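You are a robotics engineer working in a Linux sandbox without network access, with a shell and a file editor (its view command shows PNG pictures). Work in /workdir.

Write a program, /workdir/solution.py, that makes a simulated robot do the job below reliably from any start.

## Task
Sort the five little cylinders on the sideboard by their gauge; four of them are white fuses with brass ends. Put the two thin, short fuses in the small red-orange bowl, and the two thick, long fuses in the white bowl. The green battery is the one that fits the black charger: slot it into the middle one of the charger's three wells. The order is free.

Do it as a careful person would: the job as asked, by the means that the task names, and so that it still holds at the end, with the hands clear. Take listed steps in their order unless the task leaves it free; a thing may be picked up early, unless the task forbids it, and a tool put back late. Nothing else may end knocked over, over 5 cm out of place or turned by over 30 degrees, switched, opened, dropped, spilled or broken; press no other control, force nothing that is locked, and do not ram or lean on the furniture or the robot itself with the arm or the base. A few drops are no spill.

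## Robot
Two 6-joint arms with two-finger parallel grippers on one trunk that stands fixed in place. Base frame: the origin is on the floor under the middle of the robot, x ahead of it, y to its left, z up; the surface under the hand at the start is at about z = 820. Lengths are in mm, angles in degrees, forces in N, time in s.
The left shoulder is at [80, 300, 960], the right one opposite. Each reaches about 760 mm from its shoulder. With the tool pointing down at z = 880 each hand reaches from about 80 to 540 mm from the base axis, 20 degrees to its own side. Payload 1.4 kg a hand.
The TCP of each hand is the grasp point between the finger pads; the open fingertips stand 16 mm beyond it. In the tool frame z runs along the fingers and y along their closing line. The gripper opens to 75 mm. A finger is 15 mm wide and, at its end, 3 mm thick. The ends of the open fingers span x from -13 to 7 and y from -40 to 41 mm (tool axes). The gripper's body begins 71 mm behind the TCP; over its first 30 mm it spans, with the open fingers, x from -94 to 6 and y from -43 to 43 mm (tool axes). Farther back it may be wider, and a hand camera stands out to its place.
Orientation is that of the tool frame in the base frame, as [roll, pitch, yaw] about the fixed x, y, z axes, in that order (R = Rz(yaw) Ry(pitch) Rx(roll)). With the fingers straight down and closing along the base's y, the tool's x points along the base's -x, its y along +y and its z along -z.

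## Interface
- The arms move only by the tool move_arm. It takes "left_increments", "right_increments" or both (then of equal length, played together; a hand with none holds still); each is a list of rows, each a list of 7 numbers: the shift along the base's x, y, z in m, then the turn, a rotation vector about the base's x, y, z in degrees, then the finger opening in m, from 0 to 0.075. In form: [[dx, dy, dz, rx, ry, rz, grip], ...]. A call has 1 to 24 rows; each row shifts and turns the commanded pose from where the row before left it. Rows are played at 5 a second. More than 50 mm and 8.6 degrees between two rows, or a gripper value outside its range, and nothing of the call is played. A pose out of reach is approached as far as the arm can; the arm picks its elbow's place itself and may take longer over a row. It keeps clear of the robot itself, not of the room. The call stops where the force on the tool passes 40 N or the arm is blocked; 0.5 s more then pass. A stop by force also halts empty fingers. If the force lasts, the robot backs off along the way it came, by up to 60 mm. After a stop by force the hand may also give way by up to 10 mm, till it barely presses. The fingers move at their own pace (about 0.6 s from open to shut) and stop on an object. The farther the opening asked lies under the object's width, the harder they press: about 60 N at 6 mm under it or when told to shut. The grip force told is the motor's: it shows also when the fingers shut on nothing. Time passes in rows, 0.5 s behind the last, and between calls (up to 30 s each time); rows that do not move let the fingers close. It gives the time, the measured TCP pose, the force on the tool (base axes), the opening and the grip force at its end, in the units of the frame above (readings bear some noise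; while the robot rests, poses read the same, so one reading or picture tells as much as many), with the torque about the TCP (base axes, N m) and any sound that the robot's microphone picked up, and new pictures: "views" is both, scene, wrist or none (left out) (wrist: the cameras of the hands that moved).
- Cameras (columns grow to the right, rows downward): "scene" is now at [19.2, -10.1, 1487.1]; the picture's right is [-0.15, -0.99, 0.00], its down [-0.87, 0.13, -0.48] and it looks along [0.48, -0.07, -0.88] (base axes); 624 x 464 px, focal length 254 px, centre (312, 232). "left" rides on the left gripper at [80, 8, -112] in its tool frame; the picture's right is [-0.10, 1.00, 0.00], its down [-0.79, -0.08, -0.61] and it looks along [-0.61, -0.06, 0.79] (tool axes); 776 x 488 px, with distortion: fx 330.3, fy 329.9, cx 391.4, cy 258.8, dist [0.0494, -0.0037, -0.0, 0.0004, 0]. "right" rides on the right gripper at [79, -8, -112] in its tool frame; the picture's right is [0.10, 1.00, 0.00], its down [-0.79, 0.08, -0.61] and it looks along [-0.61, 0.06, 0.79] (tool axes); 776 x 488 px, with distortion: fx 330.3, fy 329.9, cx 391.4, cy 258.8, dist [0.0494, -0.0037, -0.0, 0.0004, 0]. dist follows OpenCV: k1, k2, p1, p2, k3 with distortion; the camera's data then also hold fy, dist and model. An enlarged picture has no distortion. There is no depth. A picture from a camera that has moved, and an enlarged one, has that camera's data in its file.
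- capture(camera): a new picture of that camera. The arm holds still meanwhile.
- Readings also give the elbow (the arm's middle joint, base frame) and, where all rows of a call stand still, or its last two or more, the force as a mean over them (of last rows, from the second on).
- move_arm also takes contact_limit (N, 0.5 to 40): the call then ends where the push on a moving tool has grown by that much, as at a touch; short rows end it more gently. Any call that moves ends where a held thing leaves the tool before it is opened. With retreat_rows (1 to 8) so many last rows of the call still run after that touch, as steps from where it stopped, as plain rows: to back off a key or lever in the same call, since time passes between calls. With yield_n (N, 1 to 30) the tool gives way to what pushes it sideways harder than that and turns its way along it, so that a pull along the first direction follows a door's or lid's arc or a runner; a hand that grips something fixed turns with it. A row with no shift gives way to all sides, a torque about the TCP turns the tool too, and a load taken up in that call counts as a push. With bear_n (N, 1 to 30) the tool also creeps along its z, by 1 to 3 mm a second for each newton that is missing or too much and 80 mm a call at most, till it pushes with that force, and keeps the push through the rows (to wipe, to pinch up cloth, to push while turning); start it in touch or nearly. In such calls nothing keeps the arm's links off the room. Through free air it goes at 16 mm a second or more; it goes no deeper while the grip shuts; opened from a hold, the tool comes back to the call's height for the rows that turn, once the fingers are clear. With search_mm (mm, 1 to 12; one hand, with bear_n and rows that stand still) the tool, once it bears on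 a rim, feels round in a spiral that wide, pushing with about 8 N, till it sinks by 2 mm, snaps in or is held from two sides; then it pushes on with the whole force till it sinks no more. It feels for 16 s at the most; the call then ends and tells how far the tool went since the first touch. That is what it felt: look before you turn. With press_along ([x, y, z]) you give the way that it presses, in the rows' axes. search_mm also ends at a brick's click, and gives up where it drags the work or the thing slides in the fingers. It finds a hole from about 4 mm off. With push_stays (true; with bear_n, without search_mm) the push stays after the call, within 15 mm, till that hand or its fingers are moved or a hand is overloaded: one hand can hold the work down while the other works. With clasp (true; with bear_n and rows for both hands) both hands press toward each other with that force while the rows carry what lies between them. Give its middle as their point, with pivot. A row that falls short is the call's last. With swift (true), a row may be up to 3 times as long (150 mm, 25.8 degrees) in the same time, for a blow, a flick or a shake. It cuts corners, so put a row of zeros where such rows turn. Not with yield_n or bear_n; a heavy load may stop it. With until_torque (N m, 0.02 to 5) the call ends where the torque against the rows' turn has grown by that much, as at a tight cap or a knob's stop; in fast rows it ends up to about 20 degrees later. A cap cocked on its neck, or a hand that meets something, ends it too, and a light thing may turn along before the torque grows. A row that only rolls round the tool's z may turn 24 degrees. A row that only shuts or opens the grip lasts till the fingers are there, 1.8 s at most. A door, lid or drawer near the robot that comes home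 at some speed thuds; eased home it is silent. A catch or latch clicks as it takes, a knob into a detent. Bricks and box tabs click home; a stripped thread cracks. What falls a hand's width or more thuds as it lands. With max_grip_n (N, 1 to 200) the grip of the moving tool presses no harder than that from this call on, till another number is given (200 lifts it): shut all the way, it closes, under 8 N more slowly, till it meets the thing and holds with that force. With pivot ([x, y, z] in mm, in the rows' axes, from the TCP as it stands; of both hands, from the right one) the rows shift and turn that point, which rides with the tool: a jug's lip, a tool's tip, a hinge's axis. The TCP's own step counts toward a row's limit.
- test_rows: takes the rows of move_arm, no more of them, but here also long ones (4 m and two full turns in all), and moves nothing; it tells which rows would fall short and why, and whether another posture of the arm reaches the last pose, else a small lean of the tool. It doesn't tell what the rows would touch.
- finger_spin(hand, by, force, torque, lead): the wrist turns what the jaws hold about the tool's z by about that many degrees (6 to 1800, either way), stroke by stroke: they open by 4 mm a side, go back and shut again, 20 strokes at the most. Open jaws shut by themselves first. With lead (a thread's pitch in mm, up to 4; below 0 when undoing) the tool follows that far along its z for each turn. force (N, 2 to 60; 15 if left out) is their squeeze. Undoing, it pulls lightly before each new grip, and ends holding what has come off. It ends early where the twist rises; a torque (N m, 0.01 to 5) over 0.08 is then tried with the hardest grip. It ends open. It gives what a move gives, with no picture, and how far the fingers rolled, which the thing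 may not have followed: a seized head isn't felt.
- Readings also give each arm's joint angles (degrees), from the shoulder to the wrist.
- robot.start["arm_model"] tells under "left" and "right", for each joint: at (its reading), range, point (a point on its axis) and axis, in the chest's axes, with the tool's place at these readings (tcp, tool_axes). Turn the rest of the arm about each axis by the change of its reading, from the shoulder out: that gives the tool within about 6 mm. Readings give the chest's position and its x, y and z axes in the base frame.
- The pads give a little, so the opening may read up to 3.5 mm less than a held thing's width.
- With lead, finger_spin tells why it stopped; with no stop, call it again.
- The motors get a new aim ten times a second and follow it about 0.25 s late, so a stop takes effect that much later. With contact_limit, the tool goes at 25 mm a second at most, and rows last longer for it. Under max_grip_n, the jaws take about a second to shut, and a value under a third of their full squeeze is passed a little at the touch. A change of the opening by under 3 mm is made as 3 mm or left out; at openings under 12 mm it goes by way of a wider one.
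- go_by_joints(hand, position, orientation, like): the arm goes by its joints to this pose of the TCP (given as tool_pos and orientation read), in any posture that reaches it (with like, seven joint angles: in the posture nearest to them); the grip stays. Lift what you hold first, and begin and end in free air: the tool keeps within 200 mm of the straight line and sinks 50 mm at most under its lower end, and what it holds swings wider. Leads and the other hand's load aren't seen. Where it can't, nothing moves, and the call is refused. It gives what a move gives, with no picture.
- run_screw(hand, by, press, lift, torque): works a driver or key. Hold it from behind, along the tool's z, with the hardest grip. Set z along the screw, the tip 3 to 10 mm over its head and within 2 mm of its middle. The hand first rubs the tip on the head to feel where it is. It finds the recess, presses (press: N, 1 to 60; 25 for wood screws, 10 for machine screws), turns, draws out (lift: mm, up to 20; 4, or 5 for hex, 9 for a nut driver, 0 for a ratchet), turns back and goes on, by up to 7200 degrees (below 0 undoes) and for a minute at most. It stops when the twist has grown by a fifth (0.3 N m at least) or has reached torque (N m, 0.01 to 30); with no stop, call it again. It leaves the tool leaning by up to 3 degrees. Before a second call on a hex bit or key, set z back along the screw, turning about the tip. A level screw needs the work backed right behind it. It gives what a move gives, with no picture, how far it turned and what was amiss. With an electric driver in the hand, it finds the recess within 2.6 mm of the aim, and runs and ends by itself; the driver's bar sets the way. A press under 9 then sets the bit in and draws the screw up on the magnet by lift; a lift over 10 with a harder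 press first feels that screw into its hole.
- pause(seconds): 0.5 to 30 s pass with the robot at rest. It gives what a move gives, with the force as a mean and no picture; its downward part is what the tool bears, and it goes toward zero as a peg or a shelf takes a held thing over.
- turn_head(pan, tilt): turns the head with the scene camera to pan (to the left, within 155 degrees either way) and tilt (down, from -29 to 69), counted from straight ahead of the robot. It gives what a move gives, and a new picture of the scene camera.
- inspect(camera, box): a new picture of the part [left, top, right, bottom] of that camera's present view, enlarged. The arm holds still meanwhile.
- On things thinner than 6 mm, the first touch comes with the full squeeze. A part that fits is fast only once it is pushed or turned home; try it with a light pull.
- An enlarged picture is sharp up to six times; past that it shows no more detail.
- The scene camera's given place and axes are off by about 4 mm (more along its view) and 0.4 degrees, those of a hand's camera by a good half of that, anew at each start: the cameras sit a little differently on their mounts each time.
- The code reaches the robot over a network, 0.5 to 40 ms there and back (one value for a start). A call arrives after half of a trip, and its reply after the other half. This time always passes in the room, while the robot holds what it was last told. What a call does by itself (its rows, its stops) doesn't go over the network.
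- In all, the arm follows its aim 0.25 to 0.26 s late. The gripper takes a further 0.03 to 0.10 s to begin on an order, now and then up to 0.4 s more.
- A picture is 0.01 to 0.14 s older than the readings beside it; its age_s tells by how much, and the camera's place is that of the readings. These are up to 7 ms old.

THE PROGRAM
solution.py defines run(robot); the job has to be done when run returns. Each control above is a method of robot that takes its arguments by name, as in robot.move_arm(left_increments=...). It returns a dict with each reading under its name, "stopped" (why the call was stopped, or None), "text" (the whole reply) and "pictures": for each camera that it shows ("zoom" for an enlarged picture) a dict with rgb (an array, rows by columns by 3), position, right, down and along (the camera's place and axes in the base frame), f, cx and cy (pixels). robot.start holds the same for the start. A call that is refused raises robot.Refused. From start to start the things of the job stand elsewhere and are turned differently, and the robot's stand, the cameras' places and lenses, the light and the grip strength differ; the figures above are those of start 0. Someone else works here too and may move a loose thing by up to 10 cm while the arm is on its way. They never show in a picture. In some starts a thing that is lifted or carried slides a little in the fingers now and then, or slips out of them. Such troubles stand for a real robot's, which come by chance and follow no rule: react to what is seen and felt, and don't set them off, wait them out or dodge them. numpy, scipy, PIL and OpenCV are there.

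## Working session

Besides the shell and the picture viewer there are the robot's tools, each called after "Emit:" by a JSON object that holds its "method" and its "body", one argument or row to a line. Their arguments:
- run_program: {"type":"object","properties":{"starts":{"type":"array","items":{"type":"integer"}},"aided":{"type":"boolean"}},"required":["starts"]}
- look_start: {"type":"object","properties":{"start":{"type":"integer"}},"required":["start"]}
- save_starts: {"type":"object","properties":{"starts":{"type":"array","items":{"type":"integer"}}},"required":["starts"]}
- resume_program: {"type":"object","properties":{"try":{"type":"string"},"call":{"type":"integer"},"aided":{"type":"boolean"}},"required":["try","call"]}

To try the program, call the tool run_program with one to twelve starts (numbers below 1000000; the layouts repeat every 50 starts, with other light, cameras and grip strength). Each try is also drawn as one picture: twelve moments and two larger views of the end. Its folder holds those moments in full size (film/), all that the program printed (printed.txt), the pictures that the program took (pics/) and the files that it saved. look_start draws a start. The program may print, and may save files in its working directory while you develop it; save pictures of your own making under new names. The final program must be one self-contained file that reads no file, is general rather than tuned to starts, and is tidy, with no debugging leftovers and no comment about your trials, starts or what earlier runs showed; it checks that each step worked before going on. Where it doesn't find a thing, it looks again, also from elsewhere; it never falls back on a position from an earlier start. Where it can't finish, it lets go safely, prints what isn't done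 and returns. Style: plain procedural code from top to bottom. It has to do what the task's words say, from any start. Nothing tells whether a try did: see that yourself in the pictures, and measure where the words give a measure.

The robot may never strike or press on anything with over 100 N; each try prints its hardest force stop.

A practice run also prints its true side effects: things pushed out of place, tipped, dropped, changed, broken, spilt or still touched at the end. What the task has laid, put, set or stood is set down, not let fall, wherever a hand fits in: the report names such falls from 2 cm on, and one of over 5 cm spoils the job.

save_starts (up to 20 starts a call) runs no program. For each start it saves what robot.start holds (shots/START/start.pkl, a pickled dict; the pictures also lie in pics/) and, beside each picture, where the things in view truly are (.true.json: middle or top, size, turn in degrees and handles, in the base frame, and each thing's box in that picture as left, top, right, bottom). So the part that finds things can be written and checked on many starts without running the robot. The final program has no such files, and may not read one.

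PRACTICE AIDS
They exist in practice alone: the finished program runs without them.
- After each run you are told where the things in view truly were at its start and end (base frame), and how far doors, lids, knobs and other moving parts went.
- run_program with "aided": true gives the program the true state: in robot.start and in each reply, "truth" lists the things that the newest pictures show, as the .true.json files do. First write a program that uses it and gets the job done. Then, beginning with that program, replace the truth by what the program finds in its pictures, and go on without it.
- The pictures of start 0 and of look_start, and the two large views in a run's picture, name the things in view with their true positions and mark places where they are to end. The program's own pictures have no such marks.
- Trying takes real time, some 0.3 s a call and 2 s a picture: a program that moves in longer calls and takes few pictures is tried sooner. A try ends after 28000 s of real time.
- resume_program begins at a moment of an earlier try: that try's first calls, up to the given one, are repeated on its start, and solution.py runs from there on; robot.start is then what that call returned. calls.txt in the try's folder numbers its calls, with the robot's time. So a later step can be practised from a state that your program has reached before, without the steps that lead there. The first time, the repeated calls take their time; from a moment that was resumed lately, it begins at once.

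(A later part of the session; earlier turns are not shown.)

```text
truly, at the end (base frame, mm): 30 A cartridge fuse middle [584.0, -204.0, 834.0], turned 115.0 degrees; salsa bowl middle [581.0, -196.0, 842.0], turned -86.0 degrees; 30 A cartridge fuse middle [576.0, -186.0, 834.0], turned -72.0 degrees; 60 A cartridge fuse middle [525.0, 342.0, 843.0], turned 92.0 degrees; soup bowl middle [525.0, 327.0, 852.0], turned 76.0 degrees; 60 A cartridge fuse middle [526.0, 322.0, 839.0], turned 92.0 degrees; rechargeable battery middle [650.0, 22.0, 857.0], turned -170.0 degrees; charger well 2 top [650.0, 20.0, 832.0], turned -90.0 degrees; key card middle [490.0, 530.0, 821.0], turned 102.0 degrees; safe key 1 middle [509.0, -576.0, 970.0], slid to -0.0 (shut 0.0, open 2.0); safe key 4 middle [509.0, -576.0, 938.0], slid to -0.0 (shut 0.0, open 2.0); safe key 7 middle [509.0, -576.0, 906.0], slid to -0.0 (shut 0.0, open 2.0); safe key 2 middle [509.0, -610.0, 970.0], slid to -0.0 (shut 0.0, open 2.0); safe key C middle [509.0, -576.0, 874.0], slid to -0.0 (shut 0.0, open 2.0); safe key 5 middle [509.0, -610.0, 938.0], slid to -0.0 (shut 0.0, open 2.0); safe key 8 middle [509.0, -610.0, 906.0], slid to -0.0 (shut 0.0, open 2.0)
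truly, parts that move: vaporiser switch slides from 0 (shut) to 8 (open) mm: -0 at the start, -0 to -0 on the way, -0 at the end; sideboard top drawer slides from 0 (shut) to 312 (open) mm: 0 at the start, 0 to 0 on the way, 0 at the end; safe key C slides from 0 (shut) to 2 (open) mm: -0 at the start, -0 to -0 on the way, -0 at the end; games drawer slides from 0 (shut) to 312 (open) mm: 0 at the start, 0 to 0 on the way, 0 at the end; torch switch slides from 0 (shut) to 14 (open) mm: 0 at the start, 0 to 0 on the way, 0 at the end; charger switch slides from 0 (shut) to 14 (open) mm: 0 at the start, 0 to 0 on the way, 0 at the end; safe door turns from 0 (shut) to 100 (open) degrees: 0 at the start, 0 to 0 on the way, 0 at the end; bedding drawer slides from 0 (shut) to 312 (open) mm: 0 at the start, 0 to 0 on the way, 0 at the end
Done: the fuses are in their bowls and the battery is in the middle well.

start 13: the program ran to its end; ended at 447 s after 242 calls; force stops 0; side effects: none; picture: runs/013_start13/film.png
truly, at the start (base frame, mm): 30 A cartridge fuse middle [485.0, -229.0, 827.0], turned 17.0 degrees; salsa bowl middle [541.0, -326.0, 842.0], turned 9.0 degrees; 30 A cartridge fuse middle [507.0, -75.0, 827.0], turned 135.0 degrees; 60 A cartridge fuse middle [622.0, -154.0, 830.0], turned -133.0 degrees; soup bowl middle [528.0, 271.0, 852.0], turned -117.0 degrees; 60 A cartridge fuse middle [477.0, 53.0, 830.0], turned 25.0 degrees; rechargeable battery middle [557.0, -52.0, 845.0], turned -159.0 degrees; charger well 2 top [650.0, -30.0, 832.0], turned -90.0 degrees; key card middle [490.0, 480.0, 821.0], turned 102.0 degrees; games drawer middle [546.0, -140.0, 713.0], slid to 0.0 (shut 0.0, open 312.0); sideboard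 top drawer middle [537.0, 367.0, 652.0], slid to 0.0 (shut 0.0, open 312.0); mosquito vaporiser middle [680.0, 190.0, 835.0], turned -90.0 degrees; router middle [730.0, -330.0, 905.0], turned -90.0 degrees; charger switch middle [612.0, -50.0, 863.0], slid to 0.0 (shut 0.0, open 14.0); dynamo torch middle [697.0, 431.0, 840.0], turned -100.0 degrees; battery charger middle [640.0, -30.0, 838.0], turned -90.0 degrees
truly, at the end (base frame, mm): 30 A cartridge fuse middle [540.0, -324.0, 834.0], turned -94.0 degrees; salsa bowl middle [541.0, -326.0, 842.0], turned 9.0 degrees; 30 A cartridge fuse middle [540.0, -339.0, 834.0], turned 84.0 degrees; 60 A cartridge fuse middle [526.0, 288.0, 843.0], turned 91.0 degrees; soup bowl middle [528.0, 271.0, 852.0], turned -117.0 degrees; 60 A cartridge fuse middle [527.0, 268.0, 840.0], turned 90.0 degrees; rechargeable battery middle [650.0, -29.0, 857.0], turned -153.0 degrees; charger well 2 top [650.0, -30.0, 832.0], turned -90.0 degrees; key card middle [490.0, 480.0, 821.0], turned 102.0 degrees; safe key 1 middle [509.0, -626.0, 970.0], slid to -0.0 (shut 0.0, open 2.0); safe key 4 middle [509.0, -626.0, 938.0], slid to -0.0 (shut 0.0, open 2.0); safe key 7 middle [509.0, -626.0, 906.0], slid to -0.0 (shut 0.0, open 2.0); safe key C middle [509.0, -626.0, 874.0], slid to -0.0 (shut 0.0, open 2.0); safe key 2 middle [509.0, -660.0, 970.0], slid to -0.0 (shut 0.0, open 2.0); safe key 5 middle [509.0, -660.0, 938.0], slid to -0.0 (shut 0.0, open 2.0); safe key 8 middle [509.0, -660.0, 906.0], slid to -0.0 (shut 0.0, open 2.0)
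truly, parts that move: games drawer slides from 0 (shut) to 312 (open) mm: 0 at the start, 0 to 0 on the way, 0 at the end; sideboard top drawer slides from 0 (shut) to 312 (open) mm: 0 at the start, 0 to 0 on the way, 0 at the end; charger switch slides from 0 (shut) to 14 (open) mm: 0 at the start, 0 to 0 on the way, 0 at the end; safe door turns from 0 (shut) to 100 (open) degrees: 0 at the start, 0 to 0 on the way, 0 at the end; bedding drawer slides from 0 (shut) to 312 (open) mm: 0 at the start, 0 to 0 on the way, 0 at the end; torch switch slides from 0 (shut) to 14 (open) mm: 0 at the start, 0 to 0 on the way, 0 at the end; vaporiser switch slides from 0 (shut) to 8 (open) mm: -0 at the start, -0 to -0 on the way, -0 at the end; safe key 1 slides from 0 (shut) to 2 (open) mm: -0 at the start, -0 to -0 on the way, -0 at the end
Done: the fuses are in their bowls and the battery is in the middle well.

start 14: the program ran to its end; ended at 476 s after 241 calls; force stops 0; side effects: none; picture: runs/013_start14/film.png
truly, at the start (base frame, mm): 30 A cartridge fuse middle [515.0, -207.0, 827.0], turned 69.0 degrees; salsa bowl middle [581.0, -338.0, 842.0], turned 29.0 degrees; 30 A cartridge fuse middle [573.0, -90.0, 827.0], turned -90.0 degrees; 60 A cartridge fuse middle [624.0, -149.0, 830.0], turned 87.0 degrees; soup bowl middle [539.0, 303.0, 852.0], turned 13.0 degrees; 60 A cartridge fuse middle [480.0, 133.0, 830.0], turned 3.0 degrees; rechargeable battery middle [460.0, -167.0, 845.0], turned 151.0 degrees; charger well 2 top [700.0, -30.0, 832.0], turned -90.0 degrees; key card middle [540.0, 480.0, 821.0], turned 102.0 degrees; vaporiser switch middle [674.0, 190.0, 832.0], slid to -0.0 (shut 0.0, open 8.0); sideboard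 top drawer middle [587.0, 367.0, 652.0], slid to 0.0 (shut 0.0, open 312.0); games drawer middle [596.0, -140.0, 713.0], slid to 0.0 (shut 0.0, open 312.0); mosquito vaporiser middle [730.0, 190.0, 835.0], turned -90.0 degrees; charger switch middle [662.0, -50.0, 863.0], slid to 0.0 (shut 0.0, open 14.0); dynamo torch middle [747.0, 431.0, 840.0], turned -100.0 degrees; router middle [780.0, -330.0, 905.0], turned -90.0 degrees
truly, at the end (base frame, mm): 30 A cartridge fuse middle [580.0, -334.0, 834.0], turned 86.0 degrees; salsa bowl middle [581.0, -338.0, 842.0], turned 29.0 degrees; 30 A cartridge fuse middle [579.0, -352.0, 834.0], turned -98.0 degrees; 60 A cartridge fuse middle [624.0, -149.0, 830.0], turned 87.0 degrees; soup bowl middle [539.0, 303.0, 852.0], turned 13.0 degrees; 60 A cartridge fuse middle [538.0, 301.0, 840.0], turned 92.0 degrees; rechargeable battery middle [490.0, -100.0, 827.0], turned 61.0 degrees; charger well 2 top [700.0, -30.0, 832.0], turned -90.0 degrees; key card middle [540.0, 480.0, 821.0], turned 102.0 degrees; safe key 1 middle [559.0, -626.0, 970.0], slid to -0.0 (shut 0.0, open 2.0); safe key 4 middle [559.0, -626.0, 938.0], slid to -0.0 (shut 0.0, open 2.0); safe key 7 middle [559.0, -626.0, 906.0], slid to -0.0 (shut 0.0, open 2.0); safe key C middle [559.0, -626.0, 874.0], slid to -0.0 (shut 0.0, open 2.0); safe key 2 middle [559.0, -660.0, 970.0], slid to -0.0 (shut 0.0, open 2.0); safe key 5 middle [559.0, -660.0, 938.0], slid to -0.0 (shut 0.0, open 2.0); safe key 8 middle [559.0, -660.0, 906.0], slid to -0.0 (shut 0.0, open 2.0)
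truly, parts that move: vaporiser switch slides from 0 (shut) to 8 (open) mm: -0 at the start, -0 to -0 on the way, -0 at the end; sideboard top drawer slides from 0 (shut) to 312 (open) mm: 0 at the start, 0 to 0 on the way, 0 at the end; games drawer slides from 0 (shut) to 312 (open) mm: 0 at the start, 0 to 0 on the way, 0 at the end; charger switch slides from 0 (shut) to 14 (open) mm: 0 at the start, 0 to 0 on the way, 0 at the end; safe door turns from 0 (shut) to 100 (open) degrees: 0 at the start, 0 to 0 on the way, 0 at the end; safe key 3 slides from 0 (shut) to 2 (open) mm: -0 at the start, -0 to -0 on the way, -0 at the end; bedding drawer slides from 0 (shut) to 312 (open) mm: 0 at the start, 0 to 0 on the way, 0 at the end; safe key 1 slides from 0 (shut) to 2 (open) mm: -0 at the start, -0 to -0 on the way, -0 at the end
Setback: the battery is not in the fingers.
Setback: the battery is not where it was.
Setback: the battery is not where it was.
Setback: the battery is not where it was.
Setback: the battery is not where it was.
Setback: the battery is not where it was.
Setback: the battery is not where it was.
Setback: the battery is not where it was.
Setback: the battery is not where it was.
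Setback: the battery is not where it was.
Setback: the battery is not where it was.
Setback: the battery is not where it was.
Setback: the battery is not where it was.
Not done: not every thick fuse is seen in the white bowl.
Not done: not every battery is seen in the charger.

start 15: the program ran to its end; ended at 503 s after 269 calls; force stops 0; side effects: none; picture: runs/013_start15/film.png
truly, at the start (base frame, mm): 30 A cartridge fuse middle [598.0, -262.0, 827.0], turned 177.0 degrees; salsa bowl middle [578.0, -386.0, 842.0], turned 33.0 degrees; 30 A cartridge fuse middle [552.0, -161.0, 827.0], turned -8.0 degrees; 60 A cartridge fuse middle [668.0, -187.0, 830.0], turned -90.0 degrees; soup bowl middle [563.0, 159.0, 852.0], turned 153.0 degrees; 60 A cartridge fuse middle [522.0, -70.0, 830.0], turned -152.0 degrees; rechargeable battery middle [467.0, -272.0, 845.0], turned -179.0 degrees; charger well 2 top [700.0, -80.0, 832.0], turned -90.0 degrees; key card middle [540.0, 430.0, 821.0], turned 102.0 degrees; games drawer middle [596.0, -190.0, 713.0], slid to 0.0 (shut 0.0, open 312.0); sideboard top drawer middle [587.0, 317.0, 652.0], slid to 0.0 (shut 0.0, open 312.0); vaporiser switch middle [674.0, 140.0, 832.0], slid to -0.0 (shut 0.0, open 8.0); charger switch middle [662.0, -100.0, 863.0], slid to 0.0 (shut 0.0, open 14.0); dynamo torch middle [747.0, 381.0, 840.0], turned -100.0 degrees; mosquito vaporiser middle [730.0, 140.0, 835.0], turned -90.0 degrees; battery charger middle [690.0, -80.0, 838.0], turned -90.0 degrees
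truly, at the end (base frame, mm): 30 A cartridge fuse middle [580.0, -375.0, 834.0], turned 82.0 degrees; salsa bowl middle [578.0, -386.0, 842.0], turned 33.0 degrees; 30 A cartridge fuse middle [574.0, -394.0, 834.0], turned -105.0 degrees; 60 A cartridge fuse middle [567.0, 178.0, 845.0], turned -112.0 degrees; soup bowl middle [563.0, 159.0, 852.0], turned 153.0 degrees; 60 A cartridge fuse middle [561.0, 155.0, 839.0], turned -107.0 degrees; rechargeable battery middle [699.0, -82.0, 857.0], turned -116.0 degrees; charger well 2 top [700.0, -80.0, 832.0], turned -90.0 degrees; key card middle [540.0, 430.0, 821.0], turned 102.0 degrees; safe key 1 middle [559.0, -676.0, 970.0], slid to -0.0 (shut 0.0, open 2.0); safe key 4 middle [559.0, -676.0, 938.0], slid to -0.0 (shut 0.0, open 2.0); safe key 7 middle [559.0, -676.0, 906.0], slid to -0.0 (shut 0.0, open 2.0)
truly, parts that move: games drawer slides from 0 (shut) to 312 (open) mm: 0 at the start, 0 to 0 on the way, 0 at the end; sideboard top drawer slides from 0 (shut) to 312 (open) mm: 0 at the start, 0 to 0 on the way, 0 at the end; vaporiser switch slides from 0 (shut) to 8 (open) mm: -0 at the start, -0 to -0 on the way, -0 at the end; charger switch slides from 0 (shut) to 14 (open) mm: 0 at the start, 0 to 0 on the way, 0 at the end; safe key 2 slides from 0 (shut) to 2 (open) mm: -0 at the start, -0 to -0 on the way, -0 at the end; safe key 4 slides from 0 (shut) to 2 (open) mm: -0 at the start, -0 to -0 on the way, -0 at the end; safe key 7 slides from 0 (shut) to 2 (open) mm: -0 at the start, -0 to -0 on the way, -0 at the end; safe key 1 slides from 0 (shut) to 2 (open) mm: -0 at the start, -0 to -0 on the way, -0 at the end
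Setback: the thin fuse is not in the fingers.
Done: the fuses are in their bowls and the battery is in the middle well.

start 16: the program ran to its end; ended at 614 s after 306 calls; force stops 0; side effects: none; picture: runs/013_start16/film.png
truly, at the start (base frame, mm): 30 A cartridge fuse middle [593.0, -242.0, 827.0], turned 62.0 degrees; salsa bowl middle [474.0, -258.0, 842.0], turned -89.0 degrees; 30 A cartridge fuse middle [525.0, -26.0, 827.0], turned 35.0 degrees; 60 A cartridge fuse middle [620.0, -132.0, 830.0], turned 54.0 degrees; soup bowl middle [500.0, 226.0, 852.0], turned -117.0 degrees; 60 A cartridge fuse middle [519.0, 106.0, 830.0], turned 86.0 degrees; rechargeable battery middle [471.0, -163.0, 845.0], turned -92.0 degrees; charger well 2 top [650.0, -30.0, 832.0], turned -90.0 degrees; key card middle [490.0, 480.0, 821.0], turned 102.0 degrees; games drawer middle [546.0, -140.0, 713.0], slid to 0.0 (shut 0.0, open 312.0); sideboard top drawer middle [537.0, 367.0, 652.0], slid to 0.0 (shut 0.0, open 312.0); mosquito vaporiser middle [680.0, 190.0, 835.0], turned -90.0 degrees; router middle [730.0, -330.0, 905.0], turned -90.0 degrees; charger switch middle [612.0, -50.0, 863.0], slid to 0.0 (shut 0.0, open 14.0); battery charger middle [640.0, -30.0, 838.0], turned -90.0 degrees; mosquito vaporiser cord middle [793.0, 200.0, 884.0]
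truly, at the end (base frame, mm): 30 A cartridge fuse middle [455.0, -321.0, 834.0], turned 83.0 degrees; salsa bowl middle [459.0, -313.0, 842.0], turned -89.0 degrees; 30 A cartridge fuse middle [457.0, -302.0, 834.0], turned 95.0 degrees; 60 A cartridge fuse middle [495.0, 208.0, 845.0], turned 84.0 degrees; soup bowl middle [500.0, 226.0, 852.0], turned -117.0 degrees; 60 A cartridge fuse middle [501.0, 232.0, 839.0], turned 76.0 degrees; rechargeable battery middle [651.0, -30.0, 857.0], turned -73.0 degrees; charger well 2 top [650.0, -30.0, 832.0], turned -90.0 degrees; key card middle [490.0, 480.0, 821.0], turned 102.0 degrees; safe key 1 middle [509.0, -626.0, 970.0], slid to -0.0 (shut 0.0, open 2.0); safe key 4 middle [509.0, -626.0, 938.0], slid to -0.0 (shut 0.0, open 2.0); safe key 7 middle [509.0, -626.0, 906.0], slid to -0.0 (shut 0.0, open 2.0); safe key C middle [509.0, -626.0, 874.0], slid to -0.0 (shut 0.0, open 2.0); safe key 2 middle [509.0, -660.0, 970.0], slid to -0.0 (shut 0.0, open 2.0); safe key 5 middle [509.0, -660.0, 938.0], slid to -0.0 (shut 0.0, open 2.0); safe key 8 middle [509.0, -660.0, 906.0], slid to -0.0 (shut 0.0, open 2.0)
truly, parts that move: games drawer slides from 0 (shut) to 312 (open) mm: 0 at the start, 0 to 0 on the way, 0 at the end; sideboard top drawer slides from 0 (shut) to 312 (open) mm: 0 at the start, 0 to 0 on the way, 0 at the end; charger switch slides from 0 (shut) to 14 (open) mm: 0 at the start, 0 to 0 on the way, 0 at the end; safe door turns from 0 (shut) to 100 (open) degrees: 0 at the start, 0 to 0 on the way, 0 at the end; bedding drawer slides from 0 (shut) to 312 (open) mm: 0 at the start, 0 to 0 on the way, 0 at the end; torch switch slides from 0 (shut) to 14 (open) mm: 0 at the start, 0 to 0 on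 the way, 0 at the end; vaporiser switch slides from 0 (shut) to 8 (open) mm: -0 at the start, -0 to -0 on the way, -0 at the end; safe key 1 slides from 0 (shut) to 2 (open) mm: -0 at the start, -0 to -0 on the way, -0 at the end
Setback: the fingers do not get down to the thin fuse.
Setback: something is in the way above the thin fuse.
Done: the fuses are in their bowls and the battery is in the middle well.

start 17: the program ran to its end; ended at 454 s after 247 calls; force stops 0; side effects: none; picture: runs/013_start17/film.png
truly, at the start (base frame, mm): 30 A cartridge fuse middle [475.0, -250.0, 827.0], turned 78.0 degrees; salsa bowl middle [509.0, -355.0, 842.0], turned -90.0 degrees; 30 A cartridge fuse middle [423.0, -103.0, 827.0], turned 39.0 degrees; 60 A cartridge fuse middle [576.0, -163.0, 830.0], turned -111.0 degrees; soup bowl middle [400.0, 290.0, 852.0], turned 87.0 degrees; 60 A cartridge fuse middle [435.0, 177.0, 830.0], turned -108.0 degrees; rechargeable battery middle [500.0, -26.0, 845.0], turned -155.0 degrees; charger well 2 top [600.0, -30.0, 832.0], turned -90.0 degrees; key card middle [440.0, 480.0, 821.0], turned 102.0 degrees; games drawer middle [496.0, -140.0, 713.0], slid to 0.0 (shut 0.0, open 312.0); sideboard top drawer middle [487.0, 367.0, 652.0], slid to 0.0 (shut 0.0, open 312.0); mosquito vaporiser middle [630.0, 190.0, 835.0], turned -90.0 degrees; router middle [680.0, -330.0, 905.0], turned -90.0 degrees; dynamo torch middle [647.0, 431.0, 840.0], turned -100.0 degrees; charger switch middle [562.0, -50.0, 863.0], slid to 0.0 (shut 0.0, open 14.0); battery charger middle [590.0, -30.0, 838.0], turned -90.0 degrees
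truly, at the end (base frame, mm): 30 A cartridge fuse middle [510.0, -344.0, 834.0], turned 83.0 degrees; salsa bowl middle [509.0, -355.0, 842.0], turned -90.0 degrees; 30 A cartridge fuse middle [506.0, -367.0, 834.0], turned -103.0 degrees; 60 A cartridge fuse middle [399.0, 309.0, 845.0], turned -93.0 degrees; soup bowl middle [400.0, 289.0, 852.0], turned 87.0 degrees; 60 A cartridge fuse middle [399.0, 285.0, 839.0], turned -85.0 degrees; rechargeable battery middle [600.0, -30.0, 857.0], turned -149.0 degrees; charger well 2 top [600.0, -30.0, 832.0], turned -90.0 degrees; key card middle [440.0, 480.0, 821.0], turned 102.0 degrees; safe key 1 middle [459.0, -626.0, 970.0], slid to -0.0 (shut 0.0, open 2.0); safe key 4 middle [459.0, -626.0, 938.0], slid to -0.0 (shut 0.0, open 2.0); safe key 7 middle [459.0, -626.0, 906.0], slid to -0.0 (shut 0.0, open 2.0); safe key C middle [459.0, -626.0, 874.0], slid to -0.0 (shut 0.0, open 2.0); safe key 2 middle [459.0, -660.0, 970.0], slid to -0.0 (shut 0.0, open 2.0); safe key 5 middle [459.0, -660.0, 938.0], slid to -0.0 (shut 0.0, open 2.0); safe key 8 middle [459.0, -660.0, 906.0], slid to -0.0 (shut 0.0, open 2.0)
truly, parts that move: games drawer slides from 0 (shut) to 312 (open) mm: 0 at the start, 0 to 0 on the way, 0 at the end; sideboard top drawer slides from 0 (shut) to 312 (open) mm: 0 at the start, 0 to 0 on the way, 0 at the end; charger switch slides from 0 (shut) to 14 (open) mm: 0 at the start, 0 to 0 on the way, -0 at the end; safe door turns from 0 (shut) to 100 (open) degrees: 0 at the start, 0 to 0 on the way, 0 at the end; bedding drawer slides from 0 (shut) to 312 (open) mm: 0 at the start, 0 to 0 on the way, 0 at the end; torch switch slides from 0 (shut) to 14 (open) mm: 0 at the start, 0 to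 0 on the way, 0 at the end; vaporiser switch slides from 0 (shut) to 8 (open) mm: -0 at the start, -0 to -0 on the way, -0 at the end; safe key 1 slides from 0 (shut) to 2 (open) mm: -0 at the start, -0 to -0 on the way, -0 at the end
Done: the fuses are in their bowls and the battery is in the middle well.

start 18: the program ran to its end; ended at 464 s after 242 calls; force stops 0; side effects: none; picture: runs/013_start18/film.png
truly, at the start (base frame, mm): 30 A cartridge fuse middle [535.0, -238.0, 827.0], turned -99.0 degrees; salsa bowl middle [550.0, -363.0, 842.0], turned -54.0 degrees; 30 A cartridge fuse middle [502.0, 45.0, 827.0], turned 85.0 degrees; 60 A cartridge fuse middle [556.0, -116.0, 830.0], turned 158.0 degrees; soup bowl middle [490.0, 305.0, 852.0], turned 85.0 degrees; 60 A cartridge fuse middle [430.0, 149.0, 830.0], turned 179.0 degrees; rechargeable battery middle [440.0, -247.0, 845.0], turned -114.0 degrees; charger well 2 top [650.0, -30.0, 832.0], turned -90.0 degrees; key card middle [490.0, 480.0, 821.0], turned 102.0 degrees; games drawer middle [546.0, -140.0, 713.0], slid to 0.0 (shut 0.0, open 312.0); sideboard top drawer middle [537.0, 367.0, 652.0], slid to 0.0 (shut 0.0, open 312.0); mosquito vaporiser middle [680.0, 190.0, 835.0], turned -90.0 degrees; router middle [730.0, -330.0, 905.0], turned -90.0 degrees; charger switch middle [612.0, -50.0, 863.0], slid to 0.0 (shut 0.0, open 14.0); battery charger middle [640.0, -30.0, 838.0], turned -90.0 degrees; mosquito vaporiser cord middle [793.0, 200.0, 884.0]
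truly, at the end (base frame, mm): 30 A cartridge fuse middle [549.0, -362.0, 834.0], turned -96.0 degrees; salsa bowl middle [550.0, -363.0, 842.0], turned -54.0 degrees; 30 A cartridge fuse middle [549.0, -377.0, 834.0], turned 88.0 degrees; 60 A cartridge fuse middle [488.0, 288.0, 843.0], turned 87.0 degrees; soup bowl middle [490.0, 305.0, 852.0], turned 85.0 degrees; 60 A cartridge fuse middle [490.0, 311.0, 840.0], turned -93.0 degrees; rechargeable battery middle [651.0, -29.0, 857.0], turned -89.0 degrees; charger well 2 top [650.0, -30.0, 832.0], turned -90.0 degrees; key card middle [490.0, 480.0, 821.0], turned 102.0 degrees; safe key 1 middle [509.0, -626.0, 970.0], slid to -0.0 (shut 0.0, open 2.0); safe key 4 middle [509.0, -626.0, 938.0], slid to -0.0 (shut 0.0, open 2.0); safe key 7 middle [509.0, -626.0, 906.0], slid to -0.0 (shut 0.0, open 2.0); safe key C middle [509.0, -626.0, 874.0], slid to -0.0 (shut 0.0, open 2.0); safe key 2 middle [509.0, -660.0, 970.0], slid to -0.0 (shut 0.0, open 2.0); safe key 5 middle [509.0, -660.0, 938.0], slid to -0.0 (shut 0.0, open 2.0); safe key 8 middle [509.0, -660.0, 906.0], slid to -0.0 (shut 0.0, open 2.0)
truly, parts that move: games drawer slides from 0 (shut) to 312 (open) mm: 0 at the start, 0 to 0 on the way, 0 at the end; sideboard top drawer slides from 0 (shut) to 312 (open) mm: 0 at the start, 0 to 0 on the way, 0 at the end; charger switch slides from 0 (shut) to 14 (open) mm: 0 at the start, 0 to 0 on the way, 0 at the end; safe door turns from 0 (shut) to 100 (open) degrees: 0 at the start, 0 to 0 on the way, 0 at the end; bedding drawer slides from 0 (shut) to 312 (open) mm: 0 at the start, 0 to 0 on the way, 0 at the end; torch switch slides from 0 (shut) to 14 (open) mm: 0 at the start, 0 to 0 on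 the way, 0 at the end; vaporiser switch slides from 0 (shut) to 8 (open) mm: -0 at the start, -0 to -0 on the way, -0 at the end; safe key 1 slides from 0 (shut) to 2 (open) mm: -0 at the start, -0 to -0 on the way, -0 at the end
Done: the fuses are in their bowls and the battery is in the middle well.

start 19: the program ran to its end; ended at 487 s after 297 calls; force stops 0; side effects: none; picture: runs/013_start19/film.png
truly, at the start (base frame, mm): 30 A cartridge fuse middle [538.0, -87.0, 827.0], turned -80.0 degrees; salsa bowl middle [567.0, -229.0, 842.0], turned -128.0 degrees; 30 A cartridge fuse middle [584.0, 53.0, 827.0], turned 155.0 degrees; 60 A cartridge fuse middle [598.0, -24.0, 830.0], turned -71.0 degrees; soup bowl middle [544.0, 390.0, 852.0], turned -137.0 degrees; 60 A cartridge fuse middle [471.0, 130.0, 830.0], turned -140.0 degrees; rechargeable battery middle [492.0, 1.0, 845.0], turned 46.0 degrees; charger well 2 top [700.0, 20.0, 832.0], turned -90.0 degrees; key card middle [540.0, 530.0, 821.0], turned 102.0 degrees; vaporiser switch middle [674.0, 240.0, 832.0], slid to -0.0 (shut 0.0, open 8.0); sideboard top drawer middle [587.0, 417.0, 652.0], slid to 0.0 (shut 0.0, open 312.0); games drawer middle [596.0, -90.0, 713.0], slid to 0.0 (shut 0.0, open 312.0); mosquito vaporiser middle [730.0, 240.0, 835.0], turned -90.0 degrees; torch switch middle [706.0, 488.0, 866.0], slid to 0.0 (shut 0.0, open 14.0); router middle [780.0, -280.0, 905.0], turned -90.0 degrees; safe door middle [570.0, -640.0, 942.0], turned to 0.0 degrees (shut 0.0, open 100.0)
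truly, at the end (base frame, mm): 30 A cartridge fuse middle [569.0, -242.0, 834.0], turned -81.0 degrees; salsa bowl middle [567.0, -229.0, 842.0], turned -127.0 degrees; 30 A cartridge fuse middle [565.0, -219.0, 834.0], turned 101.0 degrees; 60 A cartridge fuse middle [541.0, 372.0, 844.0], turned -85.0 degrees; soup bowl middle [544.0, 390.0, 852.0], turned -137.0 degrees; 60 A cartridge fuse middle [545.0, 393.0, 839.0], turned -79.0 degrees; rechargeable battery middle [699.0, 22.0, 857.0], turned 56.0 degrees; charger well 2 top [700.0, 20.0, 832.0], turned -90.0 degrees; safe key 1 middle [559.0, -576.0, 970.0], slid to -0.0 (shut 0.0, open 2.0); safe key 4 middle [559.0, -576.0, 938.0], slid to -0.0 (shut 0.0, open 2.0); key card middle [540.0, 530.0, 821.0], turned 102.0 degrees; safe key 7 middle [559.0, -576.0, 906.0], slid to -0.0 (shut 0.0, open 2.0); safe key 2 middle [559.0, -610.0, 970.0], slid to -0.0 (shut 0.0, open 2.0); safe key C middle [559.0, -576.0, 874.0], slid to -0.0 (shut 0.0, open 2.0); safe key 5 middle [559.0, -610.0, 938.0], slid to -0.0 (shut 0.0, open 2.0); safe key 8 middle [559.0, -610.0, 906.0], slid to -0.0 (shut 0.0, open 2.0)
truly, parts that move: vaporiser switch slides from 0 (shut) to 8 (open) mm: -0 at the start, -0 to -0 on the way, -0 at the end; sideboard top drawer slides from 0 (shut) to 312 (open) mm: 0 at the start, 0 to 0 on the way, 0 at the end; games drawer slides from 0 (shut) to 312 (open) mm: 0 at the start, 0 to 0 on the way, 0 at the end; torch switch slides from 0 (shut) to 14 (open) mm: 0 at the start, 0 to 0 on the way, 0 at the end; safe door turns from 0 (shut) to 100 (open) degrees: 0 at the start, 0 to 0 on the way, 0 at the end; charger switch slides from 0 (shut) to 14 (open) mm: 0 at the start, 0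 to 0 on the way, 0 at the end; bedding drawer slides from 0 (shut) to 312 (open) mm: 0 at the start, 0 to 0 on the way, 0 at the end; safe key 1 slides from 0 (shut) to 2 (open) mm: -0 at the start, -0 to -0 on the way, -0 at the end
Setback: the thick fuse is not where it was.
Done: the fuses are in their bowls and the battery is in the middle well.

start 20: the program ran to its end; ended at 448 s after 234 calls; force stops 0; side effects: none; picture: runs/013_start20/film.png
truly, at the start (base frame, mm): 30 A cartridge fuse middle [491.0, -116.0, 827.0], turned -134.0 degrees; salsa bowl middle [418.0, -247.0, 842.0], turned -179.0 degrees; 30 A cartridge fuse middle [411.0, 72.0, 827.0], turned -144.0 degrees; 60 A cartridge fuse middle [530.0, -199.0, 830.0], turned 96.0 degrees; soup bowl middle [473.0, 333.0, 852.0], turned 27.0 degrees; 60 A cartridge fuse middle [472.0, 131.0, 830.0], turned 109.0 degrees; rechargeable battery middle [501.0, -66.0, 845.0], turned -21.0 degrees; charger well 2 top [600.0, 20.0, 832.0], turned -90.0 degrees; key card middle [440.0, 530.0, 821.0], turned 102.0 degrees; router middle [680.0, -280.0, 905.0], turned -90.0 degrees; router switch middle [677.0, -330.0, 869.0], slid to 14.0 (shut 0.0, open 14.0); games drawer middle [496.0, -90.0, 713.0], slid to 0.0 (shut 0.0, open 312.0); sideboard top drawer middle [487.0, 417.0, 652.0], slid to 0.0 (shut 0.0, open 312.0); mosquito vaporiser middle [630.0, 240.0, 835.0], turned -90.0 degrees; charger switch middle [562.0, 0.0, 863.0], slid to 0.0 (shut 0.0, open 14.0); torch switch middle [606.0, 488.0, 866.0], slid to 0.0 (shut 0.0, open 14.0)
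truly, at the end (base frame, mm): 30 A cartridge fuse middle [416.0, -233.0, 834.0], turned -81.0 degrees; salsa bowl middle [418.0, -247.0, 842.0], turned -179.0 degrees; 30 A cartridge fuse middle [418.0, -257.0, 834.0], turned -82.0 degrees; 60 A cartridge fuse middle [471.0, 349.0, 844.0], turned 95.0 degrees; soup bowl middle [473.0, 333.0, 852.0], turned 27.0 degrees; 60 A cartridge fuse middle [473.0, 329.0, 840.0], turned 95.0 degrees; rechargeable battery middle [600.0, 22.0, 857.0], turned -10.0 degrees; charger well 2 top [600.0, 20.0, 832.0], turned -90.0 degrees; safe key 1 middle [459.0, -576.0, 970.0], slid to -0.0 (shut 0.0, open 2.0); key card middle [440.0, 530.0, 821.0], turned 102.0 degrees; safe key 4 middle [459.0, -576.0, 938.0], slid to -0.0 (shut 0.0, open 2.0); safe key 7 middle [459.0, -576.0, 906.0], slid to -0.0 (shut 0.0, open 2.0); safe key 2 middle [459.0, -610.0, 970.0], slid to -0.0 (shut 0.0, open 2.0); safe key C middle [459.0, -576.0, 874.0], slid to -0.0 (shut 0.0, open 2.0); safe key 5 middle [459.0, -610.0, 938.0], slid to -0.0 (shut 0.0, open 2.0); safe key 8 middle [459.0, -610.0, 906.0], slid to -0.0 (shut 0.0, open 2.0)
truly, parts that move: router switch slides from 0 (shut) to 14 (open) mm: 14 at the start, 14 to 14 on the way, 14 at the end; games drawer slides from 0 (shut) to 312 (open) mm: 0 at the start, 0 to 0 on the way, 0 at the end; sideboard top drawer slides from 0 (shut) to 312 (open) mm: 0 at the start, 0 to 0 on the way, 0 at the end; charger switch slides from 0 (shut) to 14 (open) mm: 0 at the start, 0 to 0 on the way, 0 at the end; torch switch slides from 0 (shut) to 14 (open) mm: 0 at the start, 0 to 0 on the way, 0 at the end; safe door turns from 0 (shut) to 100 (open) degrees: 0 at the start, 0 to 0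 on the way, 0 at the end; bedding drawer slides from 0 (shut) to 312 (open) mm: 0 at the start, 0 to 0 on the way, 0 at the end; vaporiser switch slides from 0 (shut) to 8 (open) mm: -0 at the start, -0 to -0 on the way, -0 at the end
Done: the fuses are in their bowls and the battery is in the middle well.
```

```bash
cd /workdir; cut -c1-330 runs/013_start14/out.txt | awk '$1<=100' | grep -v fit_error; echo ....; tail -22 runs/013_start14/out.txt | cut -c1-330
```

```text
  8  survey (<charger [691.5 -31.3 856.0] [1.00 -0.00 0.00] 0.93> <red [571.6 -336.8 820.0] [0.00 -0.00 1.00] 0.91> <thick [475.8 132.5 830.2] [-0.05 1.00 0.00] 0.91> <battery [453.2 -166.3 845.0] [0.00 0.00 1.00] 0.90> <white [534.5 300.8 820.0] [0.00 -0.00 1.00] 0.87> <thick [616.3 -149.5 830.2] [1.00 -0.05 -0.00] 0.81> <thin 
 23  calibrate left [0.1 1.0 0.2 0.5 0.8 -0.9 -3.0 1.0 4.5 1.0 -0.8 0.1 0.1 0.1 0.1]
 39  calibrate right [0.4 -0.2 -0.1 -1.6 0.7 1.2 -14.8 -1.1 -0.4 2.9 -0.8 -0.4 0.0 0.2 0.0]
 41  choose {hand=left thing=<thick [475.8 132.5 830.2] [-0.05 1.00 0.00] 0.91> p=[475.7 133.5 837.9] opening=42.50 cost=0.00 pitch=10.00 held=<thick [0.37 -0.00 7.8] [0.98 0.00 -0.17] > put_cost=0.00 relay=None}
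 44  find_again <thick [472.0 133.9 829.5] [-0.04 1.00 0.00] 0.93> d [-3.8 1.4 -0.72]
 46  sink (38) [2.4 -1.8 49.4] [-0.47 -1.2 -0.06] lead [2.6 -1.8 -6.3] F [-0.70 1.5 1.8]
 47  find_again <thick [471.5 133.4 828.4] [-0.04 1.00 0.00] 0.94> d [-0.47 -0.49 -1.1]
 49  centre_over [-0.61 -0.68 45.1] [0.06 0.30 -0.20]
 50  sink (22) [2.2 -0.72 25.3] [-0.31 -0.40 -0.16] lead [2.6 -0.24 -5.3] F [4.6 -2.1 1.6]
 51  centre_over [-1.2 -0.57 21.9] [0.07 0.10 0.03]
 52  sink (8) [1.4 -1.0 10.9] [-0.11 -0.21 0.10] lead [2.3 1.3 -4.9] F [-1.2 -0.60 2.0]
 53  sink (0) [0.44 -0.02 0.59] [-0.11 -0.21 0.20] lead [1.9 1.3 -5.5] F [-0.20 -0.70 1.5]
 55  pick <thick [-0.45 0.00 6.7] [0.99 0.00 -0.17] > 19.20
 57 >find_in_hand <thick [-0.45 0.00 6.7] [0.99 0.00 -0.17] >
 57  find_in_hand <thick [-0.45 0.00 6.7] [0.99 0.00 -0.17] >
 57  find_again <white [530.4 306.8 818.1] [0.00 -0.00 1.00] 0.85> d [-4.1 6.0 -1.9]
 57  tubes_in ()
 57 >set_down <thick [530.4 306.8 840.8] [-1.00 -0.01 0.00] > [0.17 0.00 -0.99]
 59  centre_over [0.41 -0.12 68.7] [0.01 -0.11 0.04]
 60  sink (30) [0.74 0.17 27.7] [0.01 -0.11 0.03] lead [4.8 0.86 8.4] F [9.6 -0.50 0.90]
 61  sink (8) [-0.03 0.07 10.3] [0.01 -0.21 0.04] lead [4.8 0.79 6.1] F [5.7 -0.10 0.00]
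 62  sink (0) [0.75 0.26 4.8] [0.02 -0.61 0.04] lead [4.2 0.53 1.3] F [3.8 0.50 0.60]
 63  sink (0) [0.34 0.06 3.8] [0.02 -0.41 0.14] lead [3.9 0.47 -2.5] F [-8.3 -1.4 -0.70]
 64  sink (0) [0.15 0.06 -0.58] [-0.00 -0.01 -0.07] lead [3.7 0.40 -1.9] F [-8.2 -0.90 -0.90]
 68  find_again <white [530.9 306.1 817.7] [0.00 -0.00 1.00] 0.84> d [0.51 -0.71 -0.35]
 68  tubes_in (<thick [-1.5 0.00 20.5] [1.00 0.00 0.00] 0.87>)
 72  survey (<charger [691.6 -31.3 856.0] [1.00 -0.01 0.00] 0.95> <red [571.5 -336.7 820.0] [0.00 -0.00 1.00] 0.92> <battery [453.2 -166.2 845.0] [0.00 0.00 1.00] 0.90> <white [534.5 300.8 820.0] [0.00 -0.00 1.00] 0.85> <thick [616.3 -149.4 830.2] [1.00 -0.06 -0.00] 0.81> <thin [565.9 -90.4 827.0] [-1.00 0.01 0.00] 0.74> <thin [
 72  choose {hand=right thing=<battery [453.2 -166.2 845.0] [0.00 0.00 1.00] 0.90> p=[451.6 -169.3 863.0] opening=36.00 cost=4.08 pitch=60.00 held=<battery [13.9 0.00 12.0] [-0.87 -0.00 -0.50] > put_cost=2.51 relay=None}
 75  find_again <battery [445.4 -182.1 844.4] [0.00 -0.00 1.00] 0.81> d [-7.8 -15.9 -0.57]
 77  sink (38) [3.5 0.04 42.1] [-0.24 -0.44 0.05] lead [1.9 0.25 -5.8] F [-0.20 -0.70 1.00]
 78  find_again <battery [452.6 -171.1 844.4] [0.00 -0.00 1.00] 0.81> d [7.2 11.0 0.02]
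 78  centre_over [0.74 0.07 42.0] [-0.22 -0.40 0.13]
 79  sink (22) [-0.08 -0.24 21.1] [0.12 -0.40 -0.00] lead [2.0 0.48 -4.8] F [0.80 -0.60 1.2]
 79  centre_over [-0.08 -0.24 21.1] [0.12 -0.40 -0.00]
 80  sink (8) [0.39 0.27 9.1] [0.01 0.05 0.00] lead [1.6 0.21 -5.9] F [0.40 -0.80 1.9]
 81  sink (0) [0.24 -0.13 -1.4] [0.10 0.23 0.05] lead [1.3 0.33 -4.5] F [0.20 -1.1 2.0]
 82 !! TROUBLE in pick the battery is not in the fingers
 87  survey (<charger [691.5 -31.3 856.0] [1.00 -0.00 0.00] 0.92> <battery [485.1 -100.2 827.0] [-0.87 0.49 0.00] 0.92> <red [571.6 -336.8 820.0] [0.00 -0.00 1.00] 0.92> <white [534.5 300.9 820.0] [0.00 -0.00 1.00] 0.85> <thick [616.3 -149.4 830.2] [1.00 -0.05 -0.00] 0.81> <thin [565.9 -90.4 827.0] [-1.00 0.01 0.00] 0.73> <thin 
 90 !! TROUBLE in examine the battery is not where it was
 94  survey (<charger [691.6 -31.3 856.0] [1.00 -0.00 0.00] 0.94> <red [571.6 -336.8 820.0] [0.00 -0.00 1.00] 0.92> <battery [485.1 -100.2 827.0] [-0.87 0.49 0.00] 0.87> <white [534.5 300.9 820.0] [0.00 -0.00 1.00] 0.85> <thick [616.4 -149.4 830.2] [1.00 -0.06 -0.00] 0.81> <thin [566.0 -90.4 827.0] [-1.00 0.00 0.00] 0.72> <thin 
 97 !! TROUBLE in examine the battery is not where it was
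....
201  centre_over [0.25 -0.34 20.5] [-0.10 0.08 -0.10]
202  sink (8) [0.10 -0.52 9.6] [-0.10 -0.02 -0.20] lead [1.3 -1.00 -7.0] F [1.9 1.7 1.4]
203  sink (0) [0.05 -0.61 0.45] [-0.01 0.08 -0.06] lead [1.3 -0.40 -7.4] F [-3.8 -1.8 1.8]
205  pick <thin [2.6 0.00 12.1] [0.91 -0.00 -0.42] > 12.40
208 >find_in_hand <thin [2.6 0.00 12.1] [0.91 -0.00 -0.42] >
208  find_in_hand <thin [2.6 0.00 12.1] [0.91 -0.00 -0.42] >
208  find_again <red [574.3 -340.3 819.2] [-0.00 -0.00 1.00] 0.91> d [2.7 -3.5 -0.76]
208  tubes_in (<thin [1.5 3.0 14.0] [-0.99 0.10 0.00] 0.67>)
208 >set_down <thin [573.1 -356.0 841.0] [-1.00 0.08 -0.00] > [0.41 -0.19 -0.89]
211  centre_over [-0.23 -0.77 76.7] [0.01 -0.38 0.11]
212  sink (30) [2.5 1.1 33.8] [0.11 -0.38 0.05] lead [0.52 -0.75 -4.1] F [-8.8 -0.50 -0.40]
213  sink (8) [0.10 -0.77 8.7] [-0.07 -0.48 -0.13] lead [0.41 0.02 -4.8] F [-0.10 0.80 1.7]
214  sink (0) [-0.36 -0.67 -0.13] [0.01 0.02 -0.09] lead [0.77 0.68 -4.6] F [-0.50 -0.10 0.70]
219  find_again <red [572.4 -340.9 818.7] [0.00 -0.00 1.00] 0.92> d [-1.9 -0.61 -0.54]
219  tubes_in (<thin [0.00 -13.5 14.0] [-0.98 0.21 0.00] 0.78> <thin [1.5 3.0 14.0] [-0.99 0.10 0.00] 0.56>)
223  survey (<red [571.7 -336.8 820.0] [0.00 -0.00 1.00] 0.93> <charger [691.6 -31.3 856.0] [1.00 -0.00 0.00] 0.93> <battery [485.0 -100.3 827.0] [-0.87 0.49 0.00] 0.87> <white [534.5 300.9 820.0] [0.00 -0.00 1.00] 0.85> <thick [616.4 -149.4 830.2] [1.00 -0.06 -0.00] 0.81>)
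226 !! TROUBLE in examine the battery is not where it was
230  survey (<red [571.5 -336.7 820.0] [0.00 -0.00 1.00] 0.93> <battery [485.0 -100.2 827.0] [-0.87 0.49 0.00] 0.91> <charger [691.5 -31.2 856.0] [1.00 -0.00 0.00] 0.90> <white [534.5 300.8 820.0] [0.00 -0.00 1.00] 0.85> <thick [616.3 -149.4 830.2] [1.00 -0.06 -0.00] 0.81>)
233 !! TROUBLE in examine the battery is not where it was
237  survey (<charger [691.6 -31.3 856.0] [1.00 -0.00 0.00] 0.95> <red [571.5 -336.7 820.0] [0.00 -0.00 1.00] 0.93> <battery [485.0 -100.2 827.0] [-0.87 0.49 0.00] 0.90> <white [534.5 300.9 820.0] [0.00 -0.00 1.00] 0.85> <thick [616.3 -149.4 830.2] [1.00 -0.06 -0.00] 0.81>)
240  examine <battery [483.6 -101.4 827.0] [-0.87 0.49 0.00] 0.86>
241 cpu 91.99
```

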